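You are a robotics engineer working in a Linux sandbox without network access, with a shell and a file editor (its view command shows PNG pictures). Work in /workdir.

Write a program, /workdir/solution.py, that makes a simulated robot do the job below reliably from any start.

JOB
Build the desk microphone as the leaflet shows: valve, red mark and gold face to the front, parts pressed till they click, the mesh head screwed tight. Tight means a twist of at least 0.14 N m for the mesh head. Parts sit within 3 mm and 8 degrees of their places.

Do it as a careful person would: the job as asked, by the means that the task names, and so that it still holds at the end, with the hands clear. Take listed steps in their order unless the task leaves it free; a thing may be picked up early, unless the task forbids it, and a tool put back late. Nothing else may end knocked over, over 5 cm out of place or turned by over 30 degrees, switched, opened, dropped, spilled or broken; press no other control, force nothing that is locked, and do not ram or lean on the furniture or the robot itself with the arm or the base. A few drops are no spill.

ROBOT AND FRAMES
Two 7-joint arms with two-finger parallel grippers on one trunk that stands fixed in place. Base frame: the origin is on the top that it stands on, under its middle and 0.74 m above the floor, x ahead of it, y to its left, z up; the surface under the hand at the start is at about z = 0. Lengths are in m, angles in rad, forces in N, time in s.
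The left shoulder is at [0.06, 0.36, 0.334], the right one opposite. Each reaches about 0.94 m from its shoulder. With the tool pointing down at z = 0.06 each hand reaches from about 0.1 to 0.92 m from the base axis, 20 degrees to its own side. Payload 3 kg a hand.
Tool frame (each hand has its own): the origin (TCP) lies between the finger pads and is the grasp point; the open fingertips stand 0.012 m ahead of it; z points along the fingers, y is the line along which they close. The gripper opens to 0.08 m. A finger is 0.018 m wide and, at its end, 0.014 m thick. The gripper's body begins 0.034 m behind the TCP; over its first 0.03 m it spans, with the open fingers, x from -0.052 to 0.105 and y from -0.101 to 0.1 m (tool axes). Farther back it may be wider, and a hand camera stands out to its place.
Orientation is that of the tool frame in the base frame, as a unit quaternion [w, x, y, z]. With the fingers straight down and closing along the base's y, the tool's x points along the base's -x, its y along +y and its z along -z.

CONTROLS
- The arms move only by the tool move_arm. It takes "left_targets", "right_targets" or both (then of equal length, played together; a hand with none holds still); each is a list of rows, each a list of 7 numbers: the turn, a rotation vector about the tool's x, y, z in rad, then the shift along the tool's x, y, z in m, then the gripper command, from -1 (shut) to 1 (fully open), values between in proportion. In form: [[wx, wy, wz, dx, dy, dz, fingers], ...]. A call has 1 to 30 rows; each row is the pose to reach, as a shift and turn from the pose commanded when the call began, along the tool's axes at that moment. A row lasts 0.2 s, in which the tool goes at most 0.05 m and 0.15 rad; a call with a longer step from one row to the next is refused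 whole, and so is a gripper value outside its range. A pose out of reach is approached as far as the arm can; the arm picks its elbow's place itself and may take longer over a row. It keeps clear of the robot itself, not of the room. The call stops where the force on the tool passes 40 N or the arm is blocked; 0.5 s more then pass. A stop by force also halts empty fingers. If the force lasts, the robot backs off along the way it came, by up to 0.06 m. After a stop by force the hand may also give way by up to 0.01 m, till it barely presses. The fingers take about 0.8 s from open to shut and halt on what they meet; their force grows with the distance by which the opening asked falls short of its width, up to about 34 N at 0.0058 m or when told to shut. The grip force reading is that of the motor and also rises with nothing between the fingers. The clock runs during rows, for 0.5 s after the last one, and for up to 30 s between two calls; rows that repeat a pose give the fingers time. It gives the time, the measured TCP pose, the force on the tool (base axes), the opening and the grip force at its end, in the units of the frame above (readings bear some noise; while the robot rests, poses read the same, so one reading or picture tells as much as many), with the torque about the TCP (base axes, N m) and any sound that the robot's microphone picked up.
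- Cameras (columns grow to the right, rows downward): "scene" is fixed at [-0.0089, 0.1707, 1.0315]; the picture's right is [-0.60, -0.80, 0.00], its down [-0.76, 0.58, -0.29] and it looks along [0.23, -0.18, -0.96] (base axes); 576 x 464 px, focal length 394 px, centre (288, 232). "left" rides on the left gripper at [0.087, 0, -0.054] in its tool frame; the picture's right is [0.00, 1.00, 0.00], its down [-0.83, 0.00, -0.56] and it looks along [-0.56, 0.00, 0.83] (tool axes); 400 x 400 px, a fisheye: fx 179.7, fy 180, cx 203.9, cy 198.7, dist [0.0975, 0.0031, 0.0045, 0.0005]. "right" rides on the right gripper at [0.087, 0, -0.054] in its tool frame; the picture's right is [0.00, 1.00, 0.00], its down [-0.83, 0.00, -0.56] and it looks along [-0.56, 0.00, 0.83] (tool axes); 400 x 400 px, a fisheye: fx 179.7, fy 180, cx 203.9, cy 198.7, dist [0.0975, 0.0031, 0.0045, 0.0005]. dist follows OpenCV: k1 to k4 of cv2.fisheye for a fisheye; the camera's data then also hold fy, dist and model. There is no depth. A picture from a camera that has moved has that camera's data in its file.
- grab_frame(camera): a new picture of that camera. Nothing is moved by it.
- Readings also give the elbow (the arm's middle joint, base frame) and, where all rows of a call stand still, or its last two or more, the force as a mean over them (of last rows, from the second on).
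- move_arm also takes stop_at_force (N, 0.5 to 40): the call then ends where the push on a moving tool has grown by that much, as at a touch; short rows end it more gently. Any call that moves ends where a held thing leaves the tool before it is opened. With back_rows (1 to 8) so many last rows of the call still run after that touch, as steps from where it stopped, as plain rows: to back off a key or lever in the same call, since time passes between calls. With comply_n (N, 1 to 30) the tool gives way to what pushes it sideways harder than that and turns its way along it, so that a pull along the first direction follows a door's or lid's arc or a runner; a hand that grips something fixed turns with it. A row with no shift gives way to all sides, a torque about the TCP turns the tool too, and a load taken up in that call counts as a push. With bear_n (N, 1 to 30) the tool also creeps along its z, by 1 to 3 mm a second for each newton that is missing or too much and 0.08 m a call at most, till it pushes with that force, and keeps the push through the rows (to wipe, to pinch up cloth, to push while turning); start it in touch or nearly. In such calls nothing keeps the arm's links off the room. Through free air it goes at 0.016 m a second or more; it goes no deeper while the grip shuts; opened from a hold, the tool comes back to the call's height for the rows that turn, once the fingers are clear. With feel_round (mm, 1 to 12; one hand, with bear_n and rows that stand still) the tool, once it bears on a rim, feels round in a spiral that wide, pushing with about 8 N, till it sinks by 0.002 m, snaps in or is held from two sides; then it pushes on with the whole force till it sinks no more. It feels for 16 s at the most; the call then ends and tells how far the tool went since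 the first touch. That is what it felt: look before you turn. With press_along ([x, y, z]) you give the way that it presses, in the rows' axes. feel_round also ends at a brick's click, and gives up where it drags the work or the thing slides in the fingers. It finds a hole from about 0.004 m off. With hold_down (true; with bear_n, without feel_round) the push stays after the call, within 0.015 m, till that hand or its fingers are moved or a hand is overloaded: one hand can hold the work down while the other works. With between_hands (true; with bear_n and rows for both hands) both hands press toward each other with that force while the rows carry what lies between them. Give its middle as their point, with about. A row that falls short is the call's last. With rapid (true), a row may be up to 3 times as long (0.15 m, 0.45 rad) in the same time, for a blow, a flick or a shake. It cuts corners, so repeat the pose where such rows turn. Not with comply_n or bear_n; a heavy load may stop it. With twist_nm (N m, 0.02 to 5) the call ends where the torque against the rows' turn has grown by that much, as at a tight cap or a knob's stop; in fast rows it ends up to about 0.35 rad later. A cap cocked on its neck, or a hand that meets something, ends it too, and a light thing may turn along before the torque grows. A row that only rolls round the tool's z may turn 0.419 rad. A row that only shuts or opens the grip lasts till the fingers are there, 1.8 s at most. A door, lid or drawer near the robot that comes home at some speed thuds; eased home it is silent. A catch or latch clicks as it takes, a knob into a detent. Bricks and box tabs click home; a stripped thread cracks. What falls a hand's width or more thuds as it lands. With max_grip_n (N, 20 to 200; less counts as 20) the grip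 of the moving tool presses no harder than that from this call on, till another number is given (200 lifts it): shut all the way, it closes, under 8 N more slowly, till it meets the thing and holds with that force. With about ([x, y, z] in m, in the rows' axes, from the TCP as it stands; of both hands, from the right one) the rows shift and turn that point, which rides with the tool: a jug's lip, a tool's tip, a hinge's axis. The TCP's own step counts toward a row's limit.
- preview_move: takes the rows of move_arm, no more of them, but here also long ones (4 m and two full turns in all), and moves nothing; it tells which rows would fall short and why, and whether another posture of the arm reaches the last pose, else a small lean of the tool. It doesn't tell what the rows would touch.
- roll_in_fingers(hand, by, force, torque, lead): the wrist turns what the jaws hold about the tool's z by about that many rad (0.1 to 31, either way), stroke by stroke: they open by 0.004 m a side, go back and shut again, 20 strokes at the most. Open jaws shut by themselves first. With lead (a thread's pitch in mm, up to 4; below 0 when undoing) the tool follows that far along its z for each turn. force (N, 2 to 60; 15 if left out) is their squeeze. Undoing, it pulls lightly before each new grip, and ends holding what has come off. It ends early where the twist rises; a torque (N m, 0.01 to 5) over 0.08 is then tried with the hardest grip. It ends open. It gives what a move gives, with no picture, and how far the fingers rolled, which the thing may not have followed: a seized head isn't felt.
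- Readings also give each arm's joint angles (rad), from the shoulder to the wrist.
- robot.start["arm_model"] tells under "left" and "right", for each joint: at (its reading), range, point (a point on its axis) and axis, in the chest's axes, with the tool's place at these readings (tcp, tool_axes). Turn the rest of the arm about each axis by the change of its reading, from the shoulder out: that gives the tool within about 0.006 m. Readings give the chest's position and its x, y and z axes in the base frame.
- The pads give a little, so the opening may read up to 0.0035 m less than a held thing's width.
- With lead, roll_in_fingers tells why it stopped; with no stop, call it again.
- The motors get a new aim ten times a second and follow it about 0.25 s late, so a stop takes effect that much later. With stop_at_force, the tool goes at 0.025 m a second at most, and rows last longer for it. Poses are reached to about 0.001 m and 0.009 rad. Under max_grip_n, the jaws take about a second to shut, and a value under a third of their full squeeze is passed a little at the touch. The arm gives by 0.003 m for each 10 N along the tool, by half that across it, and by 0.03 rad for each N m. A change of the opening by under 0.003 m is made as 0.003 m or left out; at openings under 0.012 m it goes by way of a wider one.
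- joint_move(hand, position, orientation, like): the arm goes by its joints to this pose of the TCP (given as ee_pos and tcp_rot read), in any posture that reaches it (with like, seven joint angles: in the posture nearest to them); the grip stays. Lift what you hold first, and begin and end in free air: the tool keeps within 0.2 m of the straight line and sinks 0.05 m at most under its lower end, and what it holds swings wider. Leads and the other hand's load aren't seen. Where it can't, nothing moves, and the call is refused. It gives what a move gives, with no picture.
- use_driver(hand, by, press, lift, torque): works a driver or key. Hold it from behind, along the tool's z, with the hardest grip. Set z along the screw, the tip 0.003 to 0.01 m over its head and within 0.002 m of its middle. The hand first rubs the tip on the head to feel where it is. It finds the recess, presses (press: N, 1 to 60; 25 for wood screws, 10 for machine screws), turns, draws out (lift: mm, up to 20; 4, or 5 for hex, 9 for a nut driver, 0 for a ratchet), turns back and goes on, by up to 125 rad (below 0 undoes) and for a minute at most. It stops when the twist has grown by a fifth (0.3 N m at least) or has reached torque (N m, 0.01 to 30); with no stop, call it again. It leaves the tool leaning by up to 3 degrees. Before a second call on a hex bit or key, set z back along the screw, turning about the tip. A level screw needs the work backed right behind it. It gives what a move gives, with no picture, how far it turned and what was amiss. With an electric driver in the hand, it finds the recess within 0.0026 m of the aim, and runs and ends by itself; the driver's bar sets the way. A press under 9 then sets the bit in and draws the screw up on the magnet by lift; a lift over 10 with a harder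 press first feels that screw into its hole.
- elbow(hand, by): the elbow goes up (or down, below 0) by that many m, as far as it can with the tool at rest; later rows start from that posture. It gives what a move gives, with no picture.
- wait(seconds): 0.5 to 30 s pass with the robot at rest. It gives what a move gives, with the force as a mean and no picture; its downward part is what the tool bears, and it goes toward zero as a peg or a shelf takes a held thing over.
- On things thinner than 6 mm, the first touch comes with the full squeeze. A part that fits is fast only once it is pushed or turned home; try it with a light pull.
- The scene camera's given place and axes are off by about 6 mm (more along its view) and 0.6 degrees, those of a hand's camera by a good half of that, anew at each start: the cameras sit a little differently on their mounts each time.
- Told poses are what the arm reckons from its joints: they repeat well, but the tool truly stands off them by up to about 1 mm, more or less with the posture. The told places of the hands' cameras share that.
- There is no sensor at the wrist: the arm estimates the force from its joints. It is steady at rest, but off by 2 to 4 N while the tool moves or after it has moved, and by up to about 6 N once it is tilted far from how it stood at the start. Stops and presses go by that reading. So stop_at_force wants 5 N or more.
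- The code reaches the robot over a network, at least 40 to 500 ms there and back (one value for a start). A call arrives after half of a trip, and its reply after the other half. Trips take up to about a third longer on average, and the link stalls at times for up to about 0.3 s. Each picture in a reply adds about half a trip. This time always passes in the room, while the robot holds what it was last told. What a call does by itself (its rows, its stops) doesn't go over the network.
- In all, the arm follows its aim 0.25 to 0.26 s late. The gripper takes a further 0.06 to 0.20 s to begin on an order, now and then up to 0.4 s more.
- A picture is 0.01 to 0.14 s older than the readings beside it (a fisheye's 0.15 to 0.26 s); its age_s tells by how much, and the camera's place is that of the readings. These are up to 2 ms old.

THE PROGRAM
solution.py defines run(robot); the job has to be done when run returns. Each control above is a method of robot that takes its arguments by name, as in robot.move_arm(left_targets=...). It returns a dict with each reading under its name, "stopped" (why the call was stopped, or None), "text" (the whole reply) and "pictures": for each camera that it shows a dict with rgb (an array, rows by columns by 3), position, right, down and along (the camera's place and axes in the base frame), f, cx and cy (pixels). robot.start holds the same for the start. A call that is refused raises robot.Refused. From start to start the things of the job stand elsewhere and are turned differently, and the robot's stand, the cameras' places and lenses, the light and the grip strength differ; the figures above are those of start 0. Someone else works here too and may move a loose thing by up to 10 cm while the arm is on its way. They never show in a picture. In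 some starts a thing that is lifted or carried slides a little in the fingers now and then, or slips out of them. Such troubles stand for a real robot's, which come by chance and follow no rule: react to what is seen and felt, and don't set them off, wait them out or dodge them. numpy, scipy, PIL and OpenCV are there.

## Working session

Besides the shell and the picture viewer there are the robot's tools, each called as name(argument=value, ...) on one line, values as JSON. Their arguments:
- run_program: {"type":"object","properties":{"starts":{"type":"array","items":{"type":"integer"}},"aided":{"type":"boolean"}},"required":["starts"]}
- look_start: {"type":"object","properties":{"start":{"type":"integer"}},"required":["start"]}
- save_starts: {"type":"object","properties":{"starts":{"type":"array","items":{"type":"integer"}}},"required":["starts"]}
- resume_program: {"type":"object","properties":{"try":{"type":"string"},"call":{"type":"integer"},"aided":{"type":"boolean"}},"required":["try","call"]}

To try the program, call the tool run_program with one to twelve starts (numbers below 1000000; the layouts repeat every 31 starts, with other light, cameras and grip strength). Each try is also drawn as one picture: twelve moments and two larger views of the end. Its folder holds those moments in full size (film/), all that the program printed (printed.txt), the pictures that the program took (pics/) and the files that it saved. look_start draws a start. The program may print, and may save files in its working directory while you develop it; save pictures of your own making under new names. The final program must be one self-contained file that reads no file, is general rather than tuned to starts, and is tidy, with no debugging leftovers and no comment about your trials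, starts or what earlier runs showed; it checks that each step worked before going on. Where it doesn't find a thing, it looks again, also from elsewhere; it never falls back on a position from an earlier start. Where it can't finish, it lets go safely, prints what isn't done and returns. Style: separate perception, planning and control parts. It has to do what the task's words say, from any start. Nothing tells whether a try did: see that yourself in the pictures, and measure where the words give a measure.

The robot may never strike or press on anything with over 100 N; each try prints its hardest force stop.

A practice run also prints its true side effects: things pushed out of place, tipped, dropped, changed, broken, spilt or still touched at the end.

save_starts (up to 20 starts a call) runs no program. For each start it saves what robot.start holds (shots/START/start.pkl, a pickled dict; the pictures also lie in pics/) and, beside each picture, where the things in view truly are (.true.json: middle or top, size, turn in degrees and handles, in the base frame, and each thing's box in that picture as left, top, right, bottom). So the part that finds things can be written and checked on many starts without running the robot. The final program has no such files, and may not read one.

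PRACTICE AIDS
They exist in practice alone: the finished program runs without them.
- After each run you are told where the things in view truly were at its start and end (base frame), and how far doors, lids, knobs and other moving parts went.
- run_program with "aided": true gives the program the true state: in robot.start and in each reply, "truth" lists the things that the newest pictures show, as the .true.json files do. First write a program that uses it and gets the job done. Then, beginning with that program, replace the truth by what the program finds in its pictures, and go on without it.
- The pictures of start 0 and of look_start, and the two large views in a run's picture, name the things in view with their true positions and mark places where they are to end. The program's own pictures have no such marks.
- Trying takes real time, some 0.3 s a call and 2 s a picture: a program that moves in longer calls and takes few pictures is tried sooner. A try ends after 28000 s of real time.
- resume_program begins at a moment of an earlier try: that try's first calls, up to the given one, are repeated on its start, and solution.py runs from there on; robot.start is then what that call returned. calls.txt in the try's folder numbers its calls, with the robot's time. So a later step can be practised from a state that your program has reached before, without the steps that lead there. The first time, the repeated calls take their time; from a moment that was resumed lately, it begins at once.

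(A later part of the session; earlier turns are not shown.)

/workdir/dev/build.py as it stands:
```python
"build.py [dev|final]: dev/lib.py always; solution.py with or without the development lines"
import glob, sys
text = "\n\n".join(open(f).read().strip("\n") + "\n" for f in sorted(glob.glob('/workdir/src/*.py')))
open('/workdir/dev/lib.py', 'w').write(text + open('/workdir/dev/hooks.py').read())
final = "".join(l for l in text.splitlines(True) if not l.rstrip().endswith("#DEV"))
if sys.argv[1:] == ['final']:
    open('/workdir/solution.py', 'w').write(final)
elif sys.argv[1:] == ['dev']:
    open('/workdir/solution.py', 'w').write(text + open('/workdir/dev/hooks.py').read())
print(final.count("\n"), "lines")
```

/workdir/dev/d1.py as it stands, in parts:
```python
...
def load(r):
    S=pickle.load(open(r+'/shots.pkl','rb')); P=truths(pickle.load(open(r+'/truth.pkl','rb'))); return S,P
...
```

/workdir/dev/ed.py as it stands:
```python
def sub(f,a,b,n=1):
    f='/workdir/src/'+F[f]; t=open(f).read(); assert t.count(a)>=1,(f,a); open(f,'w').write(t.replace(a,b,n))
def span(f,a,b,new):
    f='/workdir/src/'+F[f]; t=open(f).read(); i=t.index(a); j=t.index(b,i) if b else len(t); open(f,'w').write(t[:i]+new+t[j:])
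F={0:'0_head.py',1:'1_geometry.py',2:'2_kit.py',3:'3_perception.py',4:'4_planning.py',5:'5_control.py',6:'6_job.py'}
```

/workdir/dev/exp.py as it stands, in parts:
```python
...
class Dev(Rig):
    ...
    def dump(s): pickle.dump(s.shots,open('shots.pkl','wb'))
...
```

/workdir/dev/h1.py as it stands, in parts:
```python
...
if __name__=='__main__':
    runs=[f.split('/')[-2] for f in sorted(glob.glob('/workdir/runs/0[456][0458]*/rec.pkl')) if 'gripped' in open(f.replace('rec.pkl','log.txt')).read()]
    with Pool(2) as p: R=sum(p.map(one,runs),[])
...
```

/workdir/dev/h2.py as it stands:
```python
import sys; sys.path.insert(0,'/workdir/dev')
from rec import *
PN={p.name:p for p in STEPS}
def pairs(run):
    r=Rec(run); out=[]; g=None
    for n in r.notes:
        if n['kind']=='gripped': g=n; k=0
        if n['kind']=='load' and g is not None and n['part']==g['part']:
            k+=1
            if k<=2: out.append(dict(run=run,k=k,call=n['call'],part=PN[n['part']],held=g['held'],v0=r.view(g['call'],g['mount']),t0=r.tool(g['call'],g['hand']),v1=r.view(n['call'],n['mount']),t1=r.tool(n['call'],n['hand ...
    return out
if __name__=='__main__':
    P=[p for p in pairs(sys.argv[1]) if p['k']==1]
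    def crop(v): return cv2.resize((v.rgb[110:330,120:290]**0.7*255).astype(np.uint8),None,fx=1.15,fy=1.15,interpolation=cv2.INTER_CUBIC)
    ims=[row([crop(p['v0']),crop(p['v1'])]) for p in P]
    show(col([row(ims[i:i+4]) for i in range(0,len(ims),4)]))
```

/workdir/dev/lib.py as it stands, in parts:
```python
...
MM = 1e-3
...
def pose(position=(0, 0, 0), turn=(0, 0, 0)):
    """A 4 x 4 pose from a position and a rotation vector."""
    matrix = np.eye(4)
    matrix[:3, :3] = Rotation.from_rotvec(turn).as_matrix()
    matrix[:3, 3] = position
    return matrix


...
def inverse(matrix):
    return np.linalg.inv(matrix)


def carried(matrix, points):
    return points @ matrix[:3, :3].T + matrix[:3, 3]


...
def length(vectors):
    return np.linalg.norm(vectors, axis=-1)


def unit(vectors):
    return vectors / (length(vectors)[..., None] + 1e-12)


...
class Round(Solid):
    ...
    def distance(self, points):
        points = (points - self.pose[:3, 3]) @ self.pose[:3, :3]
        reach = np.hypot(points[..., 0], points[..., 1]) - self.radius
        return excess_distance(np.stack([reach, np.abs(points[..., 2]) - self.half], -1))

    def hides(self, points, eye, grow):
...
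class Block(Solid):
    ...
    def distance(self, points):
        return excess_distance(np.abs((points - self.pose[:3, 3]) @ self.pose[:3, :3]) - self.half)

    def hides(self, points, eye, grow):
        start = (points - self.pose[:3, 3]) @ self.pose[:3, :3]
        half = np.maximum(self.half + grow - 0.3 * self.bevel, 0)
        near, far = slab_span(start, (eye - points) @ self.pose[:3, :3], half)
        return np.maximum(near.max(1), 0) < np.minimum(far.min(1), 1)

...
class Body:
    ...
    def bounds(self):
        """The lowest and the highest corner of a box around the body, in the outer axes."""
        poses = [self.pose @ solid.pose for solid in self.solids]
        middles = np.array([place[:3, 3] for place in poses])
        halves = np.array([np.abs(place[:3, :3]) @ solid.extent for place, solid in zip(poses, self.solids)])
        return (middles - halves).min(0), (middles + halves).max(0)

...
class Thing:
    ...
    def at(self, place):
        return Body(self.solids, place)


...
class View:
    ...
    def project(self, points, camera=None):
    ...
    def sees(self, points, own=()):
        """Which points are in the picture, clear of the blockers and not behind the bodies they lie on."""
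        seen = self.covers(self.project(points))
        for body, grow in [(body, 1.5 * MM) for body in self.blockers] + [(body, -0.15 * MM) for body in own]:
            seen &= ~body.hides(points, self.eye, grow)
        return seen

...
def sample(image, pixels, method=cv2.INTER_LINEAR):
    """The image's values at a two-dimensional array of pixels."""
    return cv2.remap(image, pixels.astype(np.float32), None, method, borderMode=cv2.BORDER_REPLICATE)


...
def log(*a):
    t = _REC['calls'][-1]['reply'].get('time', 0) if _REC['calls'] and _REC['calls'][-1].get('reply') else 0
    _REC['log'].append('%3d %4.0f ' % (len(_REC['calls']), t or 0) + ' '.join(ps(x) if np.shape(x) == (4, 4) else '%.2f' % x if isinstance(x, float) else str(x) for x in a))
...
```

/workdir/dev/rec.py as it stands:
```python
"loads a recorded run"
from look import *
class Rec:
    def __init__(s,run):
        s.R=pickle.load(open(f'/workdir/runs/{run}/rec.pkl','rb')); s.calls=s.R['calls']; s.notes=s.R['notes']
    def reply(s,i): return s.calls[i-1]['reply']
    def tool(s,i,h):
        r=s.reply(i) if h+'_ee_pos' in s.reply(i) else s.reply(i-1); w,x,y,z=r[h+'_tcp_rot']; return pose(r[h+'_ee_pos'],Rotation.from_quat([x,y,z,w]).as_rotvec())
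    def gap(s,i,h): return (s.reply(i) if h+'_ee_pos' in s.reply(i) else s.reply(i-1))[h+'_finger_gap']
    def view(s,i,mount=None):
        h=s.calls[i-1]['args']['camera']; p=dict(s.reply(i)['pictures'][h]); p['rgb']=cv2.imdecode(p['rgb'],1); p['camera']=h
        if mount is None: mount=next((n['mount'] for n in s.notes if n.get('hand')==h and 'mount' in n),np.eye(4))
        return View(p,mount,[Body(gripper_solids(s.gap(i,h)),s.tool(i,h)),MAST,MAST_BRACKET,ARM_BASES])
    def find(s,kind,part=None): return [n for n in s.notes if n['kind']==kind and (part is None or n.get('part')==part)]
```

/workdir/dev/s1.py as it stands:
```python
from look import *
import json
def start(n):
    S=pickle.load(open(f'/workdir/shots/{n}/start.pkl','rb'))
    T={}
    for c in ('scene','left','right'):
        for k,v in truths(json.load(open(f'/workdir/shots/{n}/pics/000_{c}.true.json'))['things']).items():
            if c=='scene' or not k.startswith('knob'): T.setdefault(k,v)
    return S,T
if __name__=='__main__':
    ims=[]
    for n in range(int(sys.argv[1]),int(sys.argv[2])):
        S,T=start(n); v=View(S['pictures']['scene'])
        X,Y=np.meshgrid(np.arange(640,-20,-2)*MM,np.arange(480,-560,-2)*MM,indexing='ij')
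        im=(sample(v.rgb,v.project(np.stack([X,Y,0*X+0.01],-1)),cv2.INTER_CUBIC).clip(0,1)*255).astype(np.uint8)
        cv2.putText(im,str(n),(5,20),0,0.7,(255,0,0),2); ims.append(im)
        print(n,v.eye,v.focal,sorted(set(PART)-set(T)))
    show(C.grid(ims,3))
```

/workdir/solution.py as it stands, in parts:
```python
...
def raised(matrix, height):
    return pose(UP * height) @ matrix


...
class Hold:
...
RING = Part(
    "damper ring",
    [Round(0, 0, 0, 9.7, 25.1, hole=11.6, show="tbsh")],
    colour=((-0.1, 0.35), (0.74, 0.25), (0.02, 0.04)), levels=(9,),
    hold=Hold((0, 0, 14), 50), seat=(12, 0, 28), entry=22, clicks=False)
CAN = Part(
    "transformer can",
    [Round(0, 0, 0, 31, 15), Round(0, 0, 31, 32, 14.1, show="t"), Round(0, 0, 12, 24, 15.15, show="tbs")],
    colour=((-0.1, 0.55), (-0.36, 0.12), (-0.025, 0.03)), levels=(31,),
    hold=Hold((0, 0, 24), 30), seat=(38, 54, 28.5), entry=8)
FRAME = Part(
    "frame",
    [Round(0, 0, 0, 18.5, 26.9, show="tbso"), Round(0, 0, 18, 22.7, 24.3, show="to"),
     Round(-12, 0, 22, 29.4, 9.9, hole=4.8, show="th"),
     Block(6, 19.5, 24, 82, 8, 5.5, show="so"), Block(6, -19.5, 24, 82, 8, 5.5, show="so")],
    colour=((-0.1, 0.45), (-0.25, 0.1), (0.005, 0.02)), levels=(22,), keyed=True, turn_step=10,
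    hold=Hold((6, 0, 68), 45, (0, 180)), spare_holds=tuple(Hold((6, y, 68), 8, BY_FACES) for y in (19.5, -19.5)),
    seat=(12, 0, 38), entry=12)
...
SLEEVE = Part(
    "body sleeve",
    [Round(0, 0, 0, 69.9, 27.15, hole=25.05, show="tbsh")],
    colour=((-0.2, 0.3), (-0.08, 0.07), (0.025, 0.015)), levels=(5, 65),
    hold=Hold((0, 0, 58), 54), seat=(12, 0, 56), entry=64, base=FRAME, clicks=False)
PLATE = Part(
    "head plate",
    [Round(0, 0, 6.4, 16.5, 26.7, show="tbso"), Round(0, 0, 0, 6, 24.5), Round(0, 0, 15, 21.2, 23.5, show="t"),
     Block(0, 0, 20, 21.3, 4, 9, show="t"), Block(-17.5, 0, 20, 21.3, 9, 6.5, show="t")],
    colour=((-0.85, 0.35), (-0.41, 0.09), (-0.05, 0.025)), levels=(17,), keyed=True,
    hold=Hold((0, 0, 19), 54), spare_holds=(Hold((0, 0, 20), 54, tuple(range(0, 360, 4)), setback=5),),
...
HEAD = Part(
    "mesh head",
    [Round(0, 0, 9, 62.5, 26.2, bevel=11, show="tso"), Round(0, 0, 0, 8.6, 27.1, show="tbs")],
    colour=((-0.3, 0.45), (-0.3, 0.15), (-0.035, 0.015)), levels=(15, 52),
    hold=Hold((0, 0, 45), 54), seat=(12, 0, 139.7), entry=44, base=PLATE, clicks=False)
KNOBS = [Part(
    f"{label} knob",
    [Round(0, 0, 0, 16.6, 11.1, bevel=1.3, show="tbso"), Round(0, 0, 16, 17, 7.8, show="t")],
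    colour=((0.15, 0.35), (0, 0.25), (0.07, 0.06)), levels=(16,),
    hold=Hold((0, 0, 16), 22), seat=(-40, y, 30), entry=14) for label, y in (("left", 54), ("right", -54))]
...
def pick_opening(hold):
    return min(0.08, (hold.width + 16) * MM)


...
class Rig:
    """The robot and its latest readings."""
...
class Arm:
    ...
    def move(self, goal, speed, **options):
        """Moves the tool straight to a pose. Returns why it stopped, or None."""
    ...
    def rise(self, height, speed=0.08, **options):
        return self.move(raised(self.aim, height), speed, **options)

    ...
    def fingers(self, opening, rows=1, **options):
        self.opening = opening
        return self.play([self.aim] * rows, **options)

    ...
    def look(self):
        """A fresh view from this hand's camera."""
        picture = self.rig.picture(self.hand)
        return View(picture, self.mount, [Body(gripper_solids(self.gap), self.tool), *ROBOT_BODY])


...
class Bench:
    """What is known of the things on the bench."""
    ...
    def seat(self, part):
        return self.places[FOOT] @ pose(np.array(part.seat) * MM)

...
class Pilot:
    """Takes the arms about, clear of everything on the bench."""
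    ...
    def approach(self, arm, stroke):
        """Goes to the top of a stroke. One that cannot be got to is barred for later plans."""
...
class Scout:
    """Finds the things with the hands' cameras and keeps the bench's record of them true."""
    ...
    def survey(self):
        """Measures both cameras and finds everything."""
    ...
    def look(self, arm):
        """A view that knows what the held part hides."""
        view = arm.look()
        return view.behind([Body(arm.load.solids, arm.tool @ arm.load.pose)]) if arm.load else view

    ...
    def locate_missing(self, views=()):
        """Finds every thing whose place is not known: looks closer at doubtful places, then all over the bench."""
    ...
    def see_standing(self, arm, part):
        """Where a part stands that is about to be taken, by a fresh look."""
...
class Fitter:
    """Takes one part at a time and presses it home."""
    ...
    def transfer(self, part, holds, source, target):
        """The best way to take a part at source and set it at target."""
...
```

View /workdir/dev/m.png

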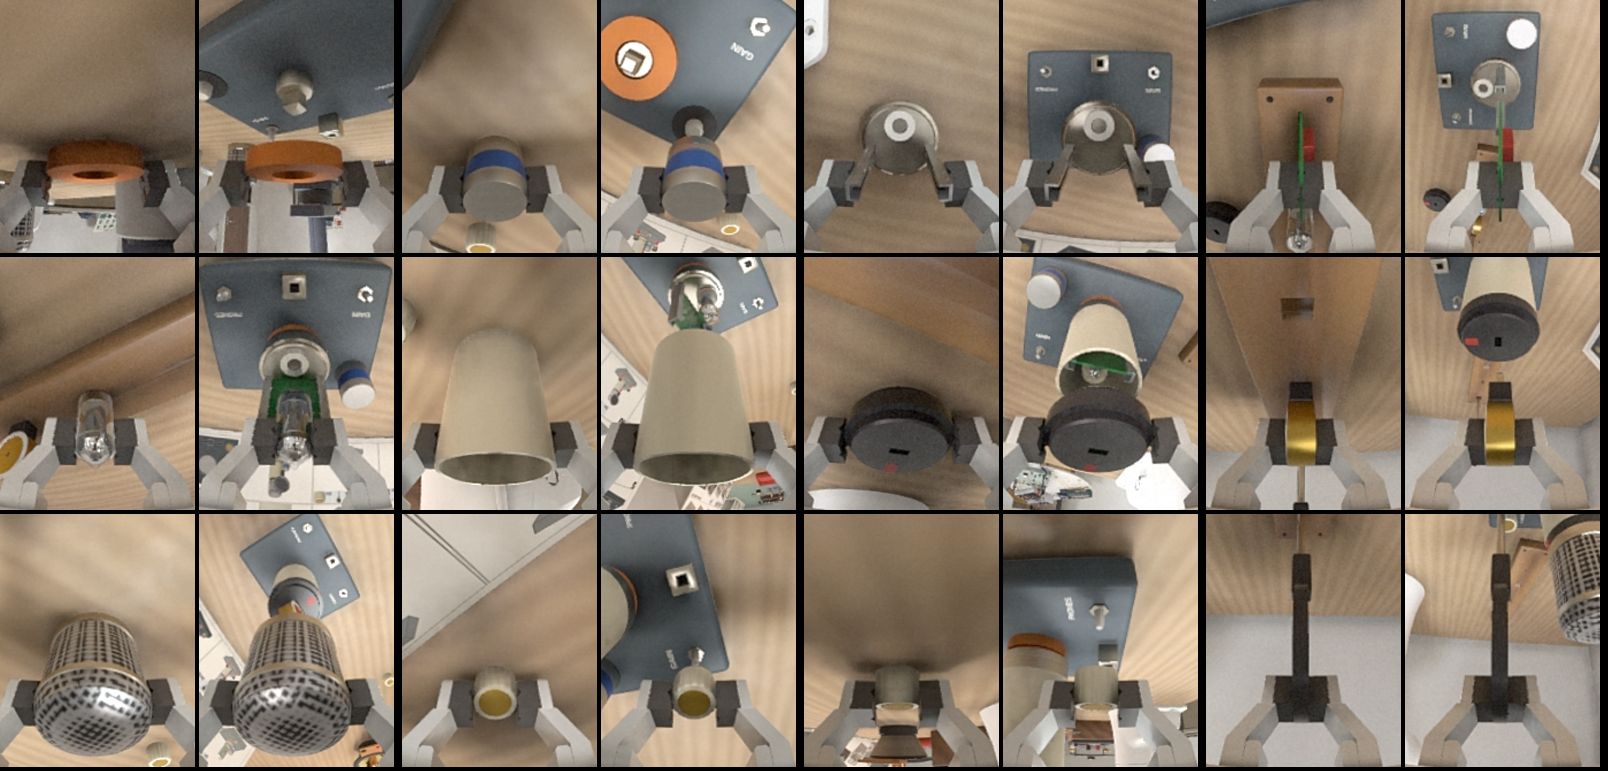

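```bash
cd /workdir && cat > dev/h3.py <<'E'
"photometric slide score"
from h2 import *
import glob
from multiprocessing import Pool
def surface(view,body,step=2):
    "points of the body that the view shows, by marching along the pixels' rays"
    low,high=body.bounds(); mid=(low+high)/2; R=length(high-low)/2; L=length(mid-view.eye)
    d=unit(mid-view.eye); r=unit(np.cross(d,view.pose[:3,1])); u=np.cross(d,r)
    s=np.arange(-1.2,1.2,step/180)
    rays=unit(d+s[:,None,None]*r+s[None,:,None]*u).reshape(-1,3)
    rays=rays[body.hides(view.eye+rays*0.4,view.eye,-0.5*MM)]
    P=view.eye+rays*0.01
    for _ in range(40): P=P+rays*body.distance(P)[:,None]
    P=P[np.abs(body.distance(P))<0.3*MM]
    return P[view.sees(P)]
D=np.arange(-6,25,1.5); T=np.radians(np.arange(-30,31,3))
def logim(v,s): return np.log(cv2.GaussianBlur(v.rgb,(0,0),s)+0.04)
def scores(p):
    v0,v1,t0,t1,held=p['v0'],p['v1'],p['t0'],p['t1'],p['held']
    P=surface(v0,p['part'].at(t0@held),1.5); L=carried(inverse(t0),P)
    if len(L)>1500: k=np.linspace(0,len(L)-1,1500).astype(int); P,L=P[k],L[k]
    H=[pose(turn=(0,t,0))@pose(-held[:3,2]*d*MM) for d in D for t in T]
    px=np.array([v1.project(carried(t1@h,L)) for h in H]); px0=v0.project(P)[None]
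    out={}
    for nm,s in (('a',0.8),('b',1.5)):
        a=sample(logim(v0,s),px0); b=sample(logim(v1,s),px)
        df=b-a; df=df-np.median(df,1,keepdims=True)
        out['d'+nm]=np.minimum(length(df),0.6).mean(1).reshape(len(D),len(T))
        a=a-a.mean(1,keepdims=True); b=b-b.mean(1,keepdims=True)
        out['n'+nm]=1-((a*b).sum((1,2))/np.sqrt((a*a).sum((1,2))*(b*b).sum((1,2)))).reshape(len(D),len(T))
    return out,len(L)
def one(run): return [(run,p['call'],p['part'].name,*scores(p)) for p in pairs(run)]
if __name__=='__main__':
    runs=[f.split('/')[-2] for f in sorted(glob.glob('/workdir/runs/0[456][0458]*/rec.pkl')) if 'gripped' in open(f.replace('rec.pkl','log.txt')).read()]
    with Pool(2) as p: R=sum(p.map(one,runs),[])
    pickle.dump(R,open('/tmp/h3.pkl','wb'))
E
cat > dev/h3r.py <<'E'
from h3 import *
R=pickle.load(open('/tmp/h3.pkl','rb'))
np.set_printoptions(precision=2,suppress=True,linewidth=170)
for m in sys.argv[1:]:
  print('==',m)
  for name in PN:
    X=[x for x in R if x[2]==name]; bad=[]; ratio=[]; far=[]
    for x in X:
        S=x[3][m]; i,j=np.unravel_index(S.argmin(),S.shape); ratio.append(S[4,10]); far.append(S[7,10]/S[4,10])
        if abs(D[i])>1.6 or abs(T[j])>0.06: bad.append('%s:%d %.0f/%.0f %.2f'%(x[0][-3:],x[1],D[i],np.degrees(T[j]),S[i,j]/S[4,10]))
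    print('%-15s'%name,len(X),'n',int(np.median([x[4] for x in X])),'at0',np.percentile(ratio,[50,95]),'4.5/0',np.percentile(far,[3,50]),len(bad),bad[:4])
E
cd dev && time python h3.py && python h3r.py da na nb
```

```text
== da
damper ring     44 n 1500 at0 [0.29 0.47] 4.5/0 [0.9  1.18] 14 ['101:57 8/30 0.90', '101:61 2/-6 0.96', '102:67 9/-18 0.98', '102:70 0/6 0.98']
transformer can 44 n 1334 at0 [0.18 0.32] 4.5/0 [1.01 1.53] 3 ['100:91 0/-6 0.94', '106:113 0/30 0.97', '118:164 0/30 0.84']
frame           46 n 1500 at0 [0.27 0.39] 4.5/0 [1.03 1.13] 9 ['107:119 -6/-24 0.96', '107:123 -4/-24 0.97', '110:132 3/-6 0.95', '111:125 3/-3 0.99']
green board     44 n 139 at0 [0.29 0.39] 4.5/0 [1.07 1.23] 33 ['100:152 2/-6 0.92', '100:156 2/-6 0.89', '101:173 3/-9 0.93', '101:177 4/-9 0.91']
glass valve     42 n 611 at0 [0.32 0.43] 4.5/0 [1.07 1.29] 19 ['100:183 -3/-15 0.96', '100:187 -3/-15 0.99', '101:218 2/6 0.98', '103:198 -2/-9 0.99']
body sleeve     40 n 1500 at0 [0.26 0.34] 4.5/0 [0.95 1.11] 8 ['104:377 3/-30 0.99', '111:258 3/6 0.97', '111:262 -3/-6 0.97', '112:272 0/-9 0.95']
head plate      38 n 1500 at0 [0.35 0.48] 4.5/0 [1.   1.23] 22 ['103:264 -2/-6 0.96', '103:268 -2/6 0.99', '104:428 -6/-18 0.86', '104:432 -6/-18 0.87']
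gold capsule    36 n 587 at0 [0.39 0.45] 4.5/0 [0.89 1.12] 26 ['100:286 0/-18 0.99', '102:292 2/-24 0.95', '102:296 2/-27 0.91', '103:295 0/-18 0.86']
mesh head       34 n 1500 at0 [0.32 0.4 ] 4.5/0 [0.97 1.2 ] 3 ['100:330 -4/-6 0.95', '110:460 24/-21 0.74', '110:464 4/9 0.94']
left knob       26 n 515 at0 [0.21 0.35] 4.5/0 [1.02 1.58] 7 ['103:606 -2/-6 0.93', '107:613 0/-6 0.92', '108:611 3/27 0.97', '112:596 -2/-9 0.99']
right knob      26 n 478 at0 [0.26 0.34] 4.5/0 [0.66 1.15] 16 ['100:625 3/21 0.87', '103:639 2/9 0.94', '107:650 2/12 0.91', '113:717 -2/-30 0.92']
pop screen      24 n 903 at0 [0.21 0.26] 4.5/0 [1.25 1.39] 0 []
== na
damper ring     44 n 1500 at0 [0.23 0.67] 4.5/0 [0.99 2.11] 8 ['101:57 4/-30 0.79', '101:61 4/-30 0.84', '102:67 -3/27 0.63', '102:70 -3/30 0.65']
transformer can 44 n 1334 at0 [0.12 0.21] 4.5/0 [1.5  4.22] 5 ['100:88 0/-6 0.84', '100:91 0/-6 0.86', '110:94 -2/-6 0.99', '110:98 -2/-6 0.96']
frame           46 n 1500 at0 [0.2 0.6] 4.5/0 [1.09 1.64] 6 ['107:119 -6/-21 0.68', '107:123 -6/-24 0.72', '111:154 4/-3 0.96', '111:157 4/-3 0.96']
green board     44 n 139 at0 [0.3  0.58] 4.5/0 [1.2  1.56] 39 ['100:152 10/-21 0.70', '100:156 15/-24 0.59', '101:173 0/-6 0.72', '101:177 3/-9 0.64']
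glass valve     42 n 611 at0 [0.28 0.47] 4.5/0 [1.34 1.99] 12 ['103:201 2/6 0.96', '110:196 -6/-6 0.64', '111:221 0/-6 0.91', '111:225 -2/-9 0.90']
body sleeve     40 n 1500 at0 [0.1 0.4] 4.5/0 [0.91 2.36] 5 ['108:230 4/6 0.94', '112:272 -4/-9 0.85', '112:276 -3/-9 0.77', '118:369 21/0 0.11']
head plate      38 n 1500 at0 [0.23 0.47] 4.5/0 [1.18 2.96] 8 ['104:428 -3/-9 0.74', '113:286 0/18 0.92', '113:289 0/24 0.90', '106:306 -2/-6 0.49']
gold capsule    36 n 587 at0 [0.14 0.23] 4.5/0 [2.06 3.05] 13 ['100:290 -2/-6 0.87', '103:295 -2/-9 0.63', '103:298 0/-6 0.73', '104:460 0/-15 0.65']
mesh head       34 n 1500 at0 [0.41 0.73] 4.5/0 [0.87 2.03] 4 ['100:327 -4/-21 0.91', '100:330 -6/-21 0.89', '110:460 24/-21 0.36', '110:464 9/6 0.78']
left knob       26 n 515 at0 [0.06 0.13] 4.5/0 [2.49 5.85] 10 ['108:611 2/9 0.96', '108:615 0/6 0.93', '112:596 -2/-9 0.74', '112:599 -2/-6 0.68']
right knob      26 n 478 at0 [0.12 0.72] 4.5/0 [0.22 2.36] 12 ['113:717 0/9 0.93', '113:721 -2/-21 0.93', '106:711 8/30 0.61', '106:714 24/9 0.76']
pop screen      24 n 903 at0 [0.13 0.2 ] 4.5/0 [2.83 4.38] 0 []
== nb
damper ring     44 n 1500 at0 [0.22 0.67] 4.5/0 [0.96 2.  ] 10 ['101:57 4/-30 0.74', '101:61 3/-27 0.77', '102:67 -3/27 0.61', '102:70 -3/30 0.63']
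transformer can 44 n 1334 at0 [0.12 0.23] 4.5/0 [1.38 3.65] 8 ['100:88 0/-9 0.78', '100:91 0/-9 0.79', '107:86 0/-6 0.78', '107:89 0/-6 0.76']
frame           46 n 1500 at0 [0.19 0.61] 4.5/0 [1.07 1.57] 8 ['107:119 -6/-21 0.60', '107:123 -6/-24 0.64', '111:125 4/-3 0.98', '113:127 14/-6 0.99']
green board     44 n 139 at0 [0.33 0.55] 4.5/0 [1.21 1.5 ] 40 ['100:152 12/-21 0.71', '100:156 21/-27 0.62', '101:173 2/-9 0.67', '101:177 3/-9 0.68']
glass valve     42 n 611 at0 [0.22 0.41] 4.5/0 [1.46 2.12] 21 ['100:183 -2/-6 0.99', '100:187 -2/-9 0.96', '103:201 2/6 0.93', '107:183 2/9 0.97']
body sleeve     40 n 1500 at0 [0.11 0.43] 4.5/0 [0.96 2.32] 5 ['111:260 -3/3 0.64', '112:272 -3/-6 0.93', '112:276 -2/-6 0.92', '118:369 21/0 0.11']
head plate      38 n 1500 at0 [0.21 0.48] 4.5/0 [1.1  3.04] 11 ['103:264 -2/-6 0.99', '104:428 -3/-9 0.64', '112:263 -2/-6 0.88', '113:286 0/18 0.90']
gold capsule    36 n 587 at0 [0.13 0.24] 4.5/0 [1.99 3.06] 16 ['100:286 0/-6 0.84', '100:290 -2/-6 0.89', '103:295 -2/-9 0.56', '103:298 0/-6 0.76']
mesh head       34 n 1500 at0 [0.57 0.85] 4.5/0 [0.86 1.48] 8 ['100:327 -4/-21 0.70', '100:330 -4/-21 0.69', '102:326 -3/-21 0.95', '102:330 -3/-21 0.96']
left knob       26 n 515 at0 [0.05 0.12] 4.5/0 [2.11 6.21] 9 ['107:617 2/6 0.73', '108:611 2/9 0.74', '108:615 2/9 0.77', '112:596 -2/-6 0.79']
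right knob      26 n 478 at0 [0.1  0.73] 4.5/0 [0.2  2.46] 13 ['100:625 0/-6 0.93', '113:717 -2/-6 0.85', '113:721 -3/-30 0.89', '106:711 8/30 0.55']
pop screen      24 n 903 at0 [0.11 0.16] 4.5/0 [3.16 4.42] 0 []
real	0m51.539s
user	1m38.847s
sys	0m1.944s
```

```bash
cd /workdir && for r in 05 060 04; do dev/S $r 60 2>/dev/null | grep -E "^==|SLIDES|slipped" | grep -B1 -E "SLIDES|slipped" | grep -v '^--' | cut -c1-260; done; grep -l "TRUE SLIDE" runs/*/log.txt | wc -l; grep -h "slipped" runs/*/log.txt | cut -c1-100; cat runs/061*/printed.txt
```

```text
== 058_start106 1105 1338 real 1115 s, cpu 22 s
SLIDES; 379 board [-0.7  0.5 -2. ] t2; 382 board [-0.5  0.7 -2.2] t2; 489 board [-1.2  0.8 -3.1] t4; 493 board [-1.3  0.4 -2.7] t4; 600 board [-0.7 -0.  -3.8] t4; 604 board [-1.3 -0.4 -3.4] t4; 712 board [-1.8  0.3 -4. ] t5; 715 board [-1.8  0.3 -4.1] t5; 822 
== 058_start112 676 1131 real 806 s, cpu 40 s
SLIDES; 630 knob [-1.   0.2  1.8] t0
== 060_start110 879 984 real 1593 s, cpu 77 s
SLIDES; 460 head [-15.    0.5  11.1] t29; 464 head [-10.2  -0.1  -1.5] t26; 473 head [-10.1   0.2  -1.2] t25; 477 head [-10.3  -0.1  -1.3] t24; 486 head [-9.3  0.3 -2.8] t22; 490 head [-8.8  0.3 -2.9] t22; 499 head [-8.9  0.3 -2.6] t20; 503 head [-8.6  0.2 -3.
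== 060_start112 754 1246 real 1959 s, cpu 59 s
SLIDES; 272 sleeve [ 1.9 -0.5  1.3] t0; 276 sleeve [ 1.9 -0.5  1. ] t0
== 060_start118 1405 1408 real 2591 s, cpu 41 s
137 187 TROUBLE the transformer can slipped out of the finge
SLIDES; 369 sleeve [ 2.7 -0.8 19.6] t0; 373 sleeve [ 1.8 -0.2 19.8] t3; 502 sleeve [ 2.8 -0.3 19.1] t1; 505 sleeve [ 2.8 -0.4 19.4] t1; 631 sleeve [ 2.6 -0.6 18.7] t1; 634 sleeve [ 2.4 -0.7 19.1] t1; 751 sleeve [ 2.9 -0.4 19.1] t1; 755 sleeve [ 2.5 -0.5 18.8] 
== 045_start104 575 890 real 686 s, cpu 81 s
SLIDES; 377 sleeve [-0.2 -1.8  0.1] t0; 380 sleeve [-0.3 -1.7 -0.1] t0
22
137  187 TROUBLE the transformer can slipped out of the fingers
head plate 310s #13 dn@4.9 [ 0. -0.  4.] t3 gap52  . .
lifts 60
body sleeve 345s #16 r2@2.4 [13. -5. 79.] t0 gap13  | up@3.5 [18. -0. 98.] t0 gap0  . .
pop screen 521s #25 dn@3.4 [ 0. -1. -3.] t1 gap6  #26 dn@3.3 [ 1. -1. -3.] t1 gap6  #27 dn@3.5 [-1.  1. -3.] t0 gap6 
pop screen 1040s #52 dn@3.5 [ 0. -0. -3.] t0 gap6  #53 dn@3.4 [ 2. -1. -4.] t1 gap6  #54 dn@3.3 [ 1. -0. -4.] t1 gap6 
lifts 54
left knob 248s . #11 up@3.4 [-1. -0.  2.] t0 gap21  .
pop screen 477s #22 dn@3.3 [-1. -1. -3.] t1 gap5  #23 dn@3.3 [ 0. -0. -2.] t1 gap5  #24 dn@3.3 [ 1. -0. -3.] t0 gap5 
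body sleeve 758s . . #39 r2@2.4 [ 24. -96.  77.] t76 gap28  | up@3.5 [ 38.   3. 102.] t90 gap0 
pop screen 922s . #47 dn@3.3 [ 1. -0. -3.] t0 gap5  #48 dn@3.4 [-1. -1. -3.] t0 gap5 
lifts 48
```

```bash
cd /workdir && cp -r src dev/src_ctx9 && cd dev && python - <<'E'
from ed import *
sub(2,'hold=Hold((0, 0, 24), 30), seat=(38, 54, 28.5), entry=8)','hold=Hold((0, 0, 16), 30), spare_holds=(Hold((0, 0, 26), 30),), seat=(38, 54, 28.5), entry=8)')
sub(2,'hold=Hold((6, 0, 68), 45, (0, 180)),','hold=Hold((6, 0, 60), 45, (0, 180)),')
sub(2,'hold=Hold((0, 0, 58), 54), seat=(12, 0, 56), entry=64, base=FRAME, clicks=False)','hold=Hold((0, 0, 52), 54), spare_holds=(Hold((0, 0, 62), 54),),\n    seat=(12, 0, 56), entry=64, base=FRAME, clicks=False)')
sub(2,'hold=Hold((0, 0, 45), 54), seat=(12, 0, 139.7), entry=44, base=PLATE, clicks=False)','hold=Hold((0, 0, 36), 54), spare_holds=(Hold((0, 0, 46), 54),),\n    seat=(12, 0, 139.7), entry=44, base=PLATE, clicks=False)')
E
cat p1.py; cat > e_held.py <<'E'

def run(robot):
    import pickle
    np.set_printoptions(precision=2, suppress=True, linewidth=170)
    rig=Rig(robot); B=Bench(); pilot=Pilot(rig,B); scout=Scout(pilot); F=Fitter(scout)
    scout.survey(); R=np.random.default_rng(int(abs(rig.arms['left'].mount[0,3])*1e7)); out=[]
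    for part,dmax,tmax in [(RING,4,8),(CAN,18,20),(FRAME,22,20),(SLEEVE,22,25),(PLATE,6,8),(HEAD,22,25),(KNOBS[0],6,10),(KNOBS[1],6,10)]:
        op=pick_opening(part.hold); src=B.places[part]
        plan=F.transfer(part,[part.hold],src,B.seat(part))
        if plan.hand is None or plan.cost>12: continue
        a=rig.arms[plan.hand]; a.fingers(op); grip=inverse(src)@plan.take.low
        try:
          pilot.approach(a,plan.take)
          for k in range(5):
            place=scout.see_standing(a,part); low=place@grip
            d=[0,R.uniform(2,6),R.uniform(0.3,1)*dmax,R.uniform(0,1)*dmax,R.uniform(0.6,1)*dmax][k]*MM; t=math.radians([0,0,0,R.uniform(-.4,.4),R.uniform(-1,1)][k]*tmax)
            if part in (RING,PLATE,*KNOBS): d=max(d,abs(t)*0.01)
            lo=raised(low,d)@pose(turn=(0,t,0))
            if a.move(lo,0.05,stop_at_force=10): print('stop',part.name,k); a.move(raised(low,plan.take.height),0.08); continue
            place=scout.see_standing(a,part) if k==0 else place
            true=inverse(a.tool)@place; true[1,3]=0; nominal=inverse(grip); 
            a.fingers(0,max_grip_n=200); a.rise(0.03,0.05); a.move(raised(low,plan.take.height+0.01),0.08)
            v=a.look(); p=dict(v.picture); p['rgb']=cv2.imencode('.png',np.asarray(p['rgb']))[1]
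            out.append(dict(part=part.name,d=d,t=t,true=true,nominal=nominal,picture=p,mount=a.mount,tool=a.tool,gap=a.gap,truth=rig.readings.get('truth')))
            a.move(raised(lo,0.02),0.08); a.move(lo,0.025,stop_at_force=6); a.fingers(op); a.move(raised(low,plan.take.height),0.08)
        except Trouble as e: print(part.name,e); scout.locate_missing()
    pickle.dump(out,open('held.pkl','wb')); print(len(out))
E
python build.py final && cat e_held.py >> ../solution.py
```

```text
"planner on the true layouts"
from s1 import *
import lib
from multiprocessing import Pool
def bench(n):
    S,P=start(n); s=P['valve'][1,3]+0.275; rack=standing(0.315,-0.305+s); B=Bench()
    B.places={PART[k]:v for k,v in P.items() if k in PART}; B.places[LEAFLET]=P['leaflet']; B.places[RACK]=rack
    for p in STEPS:
        if p.slot: B.places[p]=in_slot(p,rack)
    return B
def one(n):
    B=bench(n); out=[]; t=time.time(); obs=B.obstacles; places=B.places
    def spaces(part,hold): return [(Space(h,obs(),REST_POSTURE,pick_opening(hold)),Space(h,obs(part),REST_POSTURE,release_opening(hold))) for h in HANDS]
    def desc(b): return '%s%.0f c%.0f s%.0f'%(b.hand[0],-math.degrees(math.asin(b.take.low[2,0])),b.cost,b.take.slack*1000) if b.hand else 'NONE'
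    for part in STEPS:
        seat=B.seat(part); nm=part.name.split()[-1][:4]
        best=plan_transfer(part,part.hold,places[part],seat,spaces(part,part.hold))
        if best.cost>7: out.append(nm+':'+desc(best))
        if best.cost>7 and not part.slot:
            for spot in parking_spots(obs(part),1):
                T=standing(*spot,yaw_of(seat))
                b=cheapest(plan_transfer(part,h,places[part],T,spaces(part,h)) for h in (part.hold,*part.spare_holds))
                out.append('(park %s)'%desc(b))
        del places[part]; B.fitted[part]=pose(np.array(part.seat)*MM)
        if part is HEAD:
            sw=cheapest(plan_sweep(Space(h,obs(),REST_POSTURE,0.07),seat[:3,3]+UP*0.0345,yaw_of(seat)) for h in HANDS)
            if sw.span<1.2: out.append('sweep %.1f'%sw.span)
    return '%d %s'%(n,' '.join(out))
if __name__=='__main__':
    with Pool(2) as p: print(*p.map(one,list(map(int,sys.argv[1:])) or range(31)),sep='; ')
2114 lines
```

```bash
cd /workdir/dev && (nohup python p1.py > /tmp/p1_new.txt 2>&1 &)
```

```text
(no output)
```

run_program(starts=[106,109,111,114,115,103], aided=true)

```text
start 106: the program ran to its end; ended at 844 s after 573 calls; force stops 0; side effects: none; picture: runs/062_start106/film.png
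truly, at the start (base frame, m): microphone foot middle [0.292, -0.04, 0.025], turned -84.0 degrees; damper ring middle [0.163, 0.022, 0.005], turned -69.0 degrees; green amplifier board middle [0.32, -0.21, 0.036], turned -90.0 degrees; body sleeve middle [0.201, 0.278, 0.035], turned -111.0 degrees; transformer can middle [0.349, 0.081, 0.016], turned -116.0 degrees; microphone frame middle [0.191, -0.19, 0.041], turned -66.0 degrees; glass valve middle [0.315, -0.275, 0.038], turned -90.0 degrees; head plate middle [0.185, -0.321, 0.011], turned -125.0 degrees; gold capsule middle [0.315, -0.33, 0.037], turned -90.0 degrees; mesh head middle [0.241, 0.186, 0.032], turned -79.0 degrees; cream knob middle [0.37, 0.153, 0.009], turned -118.0 degrees; cream knob middle [0.234, 0.107, 0.009], turned -118.0 degrees; pop screen middle [0.315, -0.405, 0.091], turned -90.0 degrees; microphone leaflet middle [0.508, 0.089, 0.133], turned -90.0 degrees
truly, at the end (base frame, m): microphone foot middle [0.292, -0.04, 0.025], turned -84.0 degrees; damper ring middle [0.163, 0.029, 0.005], turned -75.0 degrees; green amplifier board middle [0.32, -0.21, 0.036], turned -90.0 degrees; body sleeve middle [0.202, 0.279, 0.035], turned -111.0 degrees; transformer can middle [0.348, 0.081, 0.016], turned -116.0 degrees; microphone frame middle [0.189, -0.186, 0.041], turned -66.0 degrees; glass valve middle [0.315, -0.275, 0.038], turned -90.0 degrees; head plate middle [0.18, -0.318, 0.011], turned -127.0 degrees; gold capsule middle [0.315, -0.33, 0.037], turned -90.0 degrees; mesh head middle [0.24, 0.187, 0.032], turned -79.0 degrees; cream knob middle [0.371, 0.158, 0.009], turned -117.0 degrees; cream knob middle [0.226, 0.109, 0.009], turned -119.0 degrees; pop screen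 middle [0.315, -0.405, 0.091], turned -90.0 degrees; microphone leaflet middle [0.508, 0.089, 0.133], turned -90.0 degrees; torn woofer middle [0.255, 0.443, 0.035], turned -90.0 degrees
stop head plate 4
left knob no longer in its place: left knob
38

start 109: the program ran to its end; ended at 799 s after 549 calls; force stops 0; side effects: none; picture: runs/062_start109/film.png
truly, at the start (base frame, m): microphone foot middle [0.285, -0.06, 0.025], turned -78.0 degrees; damper ring middle [0.105, -0.012, 0.005], turned -69.0 degrees; green amplifier board middle [0.32, -0.21, 0.036], turned -90.0 degrees; body sleeve middle [0.115, 0.215, 0.035], turned -95.0 degrees; transformer can middle [0.335, 0.086, 0.016], turned -85.0 degrees; microphone frame middle [0.117, -0.197, 0.041], turned -80.0 degrees; glass valve middle [0.315, -0.275, 0.038], turned -90.0 degrees; head plate middle [0.233, -0.323, 0.011], turned -80.0 degrees; gold capsule middle [0.315, -0.33, 0.037], turned -90.0 degrees; mesh head middle [0.107, 0.095, 0.032], turned -94.0 degrees; cream knob middle [0.396, 0.129, 0.009], turned -84.0 degrees; cream knob middle [0.182, 0.207, 0.009], turned -114.0 degrees; pop screen middle [0.315, -0.405, 0.091], turned -90.0 degrees; microphone leaflet middle [0.548, 0.014, 0.133], turned -84.0 degrees
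truly, at the end (base frame, m): microphone foot middle [0.285, -0.06, 0.025], turned -78.0 degrees; damper ring middle [0.106, -0.005, 0.005], turned -60.0 degrees; green amplifier board middle [0.32, -0.21, 0.036], turned -90.0 degrees; body sleeve middle [0.117, 0.216, 0.035], turned -94.0 degrees; transformer can middle [0.337, 0.085, 0.016], turned -87.0 degrees; microphone frame middle [0.116, -0.197, 0.041], turned -80.0 degrees; mesh head middle [0.11, 0.094, 0.032], turned -94.0 degrees; cream knob middle [0.396, 0.13, 0.009], turned -83.0 degrees; cream knob middle [0.182, 0.205, 0.009], turned -117.0 degrees; torn woofer middle [0.255, 0.443, 0.035], turned -90.0 degrees; microphone leaflet middle [0.548, 0.014, 0.133], turned -84.0 degrees
head plate no longer in its place: head plate
36

start 111: the program ran to its end; ended at 718 s after 529 calls; force stops 0; side effects: none; picture: runs/062_start111/film.png
truly, at the start (base frame, m): microphone foot middle [0.296, -0.011, 0.025], turned -68.0 degrees; damper ring middle [0.138, 0.115, 0.005], turned -98.0 degrees; green amplifier board middle [0.32, -0.16, 0.036], turned -90.0 degrees; body sleeve middle [0.308, 0.333, 0.035], turned -100.0 degrees; transformer can middle [0.391, 0.133, 0.016], turned -78.0 degrees; microphone frame middle [0.131, -0.134, 0.041], turned -126.0 degrees; glass valve middle [0.315, -0.225, 0.038], turned -90.0 degrees; head plate middle [0.133, -0.249, 0.011], turned -105.0 degrees; gold capsule middle [0.315, -0.28, 0.037], turned -90.0 degrees; mesh head middle [0.149, 0.213, 0.032], turned -122.0 degrees; cream knob middle [0.389, 0.194, 0.009], turned -127.0 degrees; cream knob middle [0.188, 0.297, 0.009], turned -89.0 degrees; pop screen middle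 [0.315, -0.355, 0.091], turned -90.0 degrees; microphone leaflet middle [0.56, 0.038, 0.133], turned -95.0 degrees
truly, at the end (base frame, m): microphone foot middle [0.296, -0.011, 0.025], turned -68.0 degrees; damper ring middle [0.134, 0.112, 0.005], turned -90.0 degrees; green amplifier board middle [0.32, -0.16, 0.036], turned -90.0 degrees; body sleeve middle [0.306, 0.331, 0.035], turned -100.0 degrees; transformer can middle [0.393, 0.132, 0.016], turned -79.0 degrees; microphone frame middle [0.131, -0.134, 0.041], turned -126.0 degrees; glass valve middle [0.315, -0.225, 0.038], turned -90.0 degrees; head plate middle [0.133, -0.255, 0.011], turned -114.0 degrees; gold capsule middle [0.315, -0.28, 0.037], turned -90.0 degrees; mesh head middle [0.145, 0.214, 0.032], turned -123.0 degrees; cream knob middle [0.389, 0.192, 0.009], turned -129.0 degrees; cream knob middle [0.188, 0.297, 0.009], turned -89.0 degrees; pop screen middle [0.315, -0.355, 0.091], turned -90.0 degrees; microphone leaflet middle [0.56, 0.038, 0.133], turned -95.0 degrees; torn woofer middle [0.255, 0.493, 0.035], turned -90.0 degrees
35

start 114: the program ran to its end; ended at 800 s after 583 calls; force stops 0; side effects: none; picture: runs/062_start114/film.png
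truly, at the start (base frame, m): microphone foot middle [0.219, -0.074, 0.025], turned -99.0 degrees; damper ring middle [0.24, 0.057, 0.005], turned -90.0 degrees; green amplifier board middle [0.32, -0.21, 0.036], turned -90.0 degrees; body sleeve middle [0.102, 0.19, 0.035], turned -105.0 degrees; transformer can middle [0.361, 0.052, 0.016], turned -115.0 degrees; microphone frame middle [0.194, -0.212, 0.041], turned -56.0 degrees; glass valve middle [0.315, -0.275, 0.038], turned -90.0 degrees; head plate middle [0.234, -0.325, 0.011], turned -62.0 degrees; gold capsule middle [0.315, -0.33, 0.037], turned -90.0 degrees; mesh head middle [0.201, 0.185, 0.032], turned -79.0 degrees; cream knob middle [0.309, 0.051, 0.009], turned -106.0 degrees; cream knob middle [0.272, 0.163, 0.009], turned -125.0 degrees; pop screen middle [0.315, -0.405, 0.091], turned -90.0 degrees; microphone leaflet middle [0.548, -0.016, 0.133], turned -103.0 degrees
truly, at the end (base frame, m): microphone foot middle [0.219, -0.074, 0.025], turned -99.0 degrees; damper ring middle [0.237, 0.057, 0.005], turned -89.0 degrees; green amplifier board middle [0.32, -0.21, 0.036], turned -90.0 degrees; body sleeve middle [0.101, 0.192, 0.035], turned -106.0 degrees; transformer can middle [0.359, 0.049, 0.016], turned -115.0 degrees; microphone frame middle [0.192, -0.207, 0.041], turned -56.0 degrees; glass valve middle [0.315, -0.275, 0.038], turned -90.0 degrees; head plate middle [0.235, -0.325, 0.011], turned -63.0 degrees; gold capsule middle [0.315, -0.33, 0.037], turned -90.0 degrees; mesh head middle [0.198, 0.187, 0.032], turned -80.0 degrees; cream knob middle [0.309, 0.051, 0.009], turned -106.0 degrees; cream knob middle [0.271, 0.167, 0.009], turned -144.0 degrees; pop screen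 middle [0.315, -0.405, 0.091], turned -90.0 degrees; microphone leaflet middle [0.548, -0.016, 0.133], turned -103.0 degrees; torn woofer middle [0.255, 0.443, 0.035], turned -90.0 degrees
40

start 115: the program ran to its end; ended at 526 s after 376 calls; force stops 0; side effects: none; picture: runs/062_start115/film.png
truly, at the start (base frame, m): microphone foot middle [0.302, -0.056, 0.025], turned -94.0 degrees; damper ring middle [0.138, -0.026, 0.005], turned -121.0 degrees; green amplifier board middle [0.32, -0.21, 0.036], turned -90.0 degrees; body sleeve middle [0.202, 0.293, 0.035], turned -115.0 degrees; transformer can middle [0.416, 0.052, 0.016], turned -104.0 degrees; microphone frame middle [0.118, -0.185, 0.041], turned -118.0 degrees; glass valve middle [0.315, -0.275, 0.038], turned -90.0 degrees; head plate middle [0.195, -0.286, 0.011], turned -110.0 degrees; gold capsule middle [0.315, -0.33, 0.037], turned -90.0 degrees; mesh head middle [0.179, 0.201, 0.032], turned -72.0 degrees; cream knob middle [0.322, 0.069, 0.009], turned -101.0 degrees; cream knob middle [0.356, 0.243, 0.009], turned -110.0 degrees; pop screen middle [0.315, -0.405, 0.091], turned -90.0 degrees; microphone leaflet middle [0.584, 0.027, 0.133], turned -88.0 degrees
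truly, at the end (base frame, m): microphone foot middle [0.302, -0.056, 0.025], turned -94.0 degrees; damper ring middle [0.142, -0.026, 0.005], turned -120.0 degrees; green amplifier board middle [0.32, -0.21, 0.036], turned -90.0 degrees; body sleeve middle [0.202, 0.291, 0.035], turned -116.0 degrees; transformer can middle [0.42, 0.054, 0.016], turned -104.0 degrees; microphone frame middle [0.118, -0.185, 0.041], turned -118.0 degrees; glass valve middle [0.315, -0.275, 0.038], turned -90.0 degrees; head plate middle [0.134, -0.238, 0.011], turned -99.0 degrees; gold capsule middle [0.315, -0.33, 0.037], turned -90.0 degrees; mesh head middle [0.09, 0.206, 0.032], turned -67.0 degrees; cream knob middle [0.325, 0.07, 0.009], turned -105.0 degrees; cream knob middle [0.35, 0.247, 0.009], turned -111.0 degrees; pop screen middle [0.315, -0.405, 0.091], turned -90.0 degrees; microphone leaflet middle [0.584, 0.027, 0.133], turned -88.0 degrees; torn woofer middle [0.255, 0.443, 0.035], turned -90.0 degrees
head plate no longer in its place: head plate
mesh head no longer in its place: mesh head
left knob no longer in its place: left knob
22

start 103: the program ran to its end; ended at 759 s after 566 calls; force stops 0; side effects: none; picture: runs/062_start103/film.png
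truly, at the start (base frame, m): microphone foot middle [0.297, -0.06, 0.025], turned -105.0 degrees; damper ring middle [0.122, 0.039, 0.005], turned -118.0 degrees; green amplifier board middle [0.32, -0.21, 0.036], turned -90.0 degrees; body sleeve middle [0.137, 0.142, 0.035], turned -86.0 degrees; transformer can middle [0.386, 0.083, 0.016], turned -96.0 degrees; microphone frame middle [0.19, -0.214, 0.041], turned -88.0 degrees; glass valve middle [0.315, -0.275, 0.038], turned -90.0 degrees; head plate middle [0.206, -0.296, 0.011], turned -87.0 degrees; gold capsule middle [0.315, -0.33, 0.037], turned -90.0 degrees; mesh head middle [0.234, 0.216, 0.032], turned -104.0 degrees; cream knob middle [0.408, 0.129, 0.009], turned -83.0 degrees; cream knob middle [0.332, 0.241, 0.009], turned -61.0 degrees; pop screen middle [0.315, -0.405, 0.091], turned -90.0 degrees; microphone leaflet middle [0.571, -0.024, 0.133], turned -84.0 degrees
truly, at the end (base frame, m): microphone foot middle [0.297, -0.06, 0.025], turned -105.0 degrees; damper ring middle [0.118, 0.039, 0.005], turned -119.0 degrees; green amplifier board middle [0.32, -0.21, 0.036], turned -90.0 degrees; body sleeve middle [0.136, 0.143, 0.035], turned -86.0 degrees; transformer can middle [0.384, 0.085, 0.016], turned -97.0 degrees; microphone frame middle [0.188, -0.219, 0.041], turned -90.0 degrees; glass valve middle [0.315, -0.275, 0.038], turned -90.0 degrees; head plate middle [0.204, -0.298, 0.011], turned -81.0 degrees; gold capsule middle [0.315, -0.33, 0.037], turned -90.0 degrees; mesh head middle [0.232, 0.218, 0.032], turned -104.0 degrees; cream knob middle [0.41, 0.126, 0.009], turned -84.0 degrees; cream knob middle [0.331, 0.243, 0.009], turned -60.0 degrees; pop screen middle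 [0.315, -0.405, 0.091], turned -90.0 degrees; microphone leaflet middle [0.571, -0.024, 0.133], turned -84.0 degrees; torn woofer middle [0.255, 0.443, 0.035], turned -90.0 degrees
stop head plate 2
stop head plate 3
stop head plate 4
37
```

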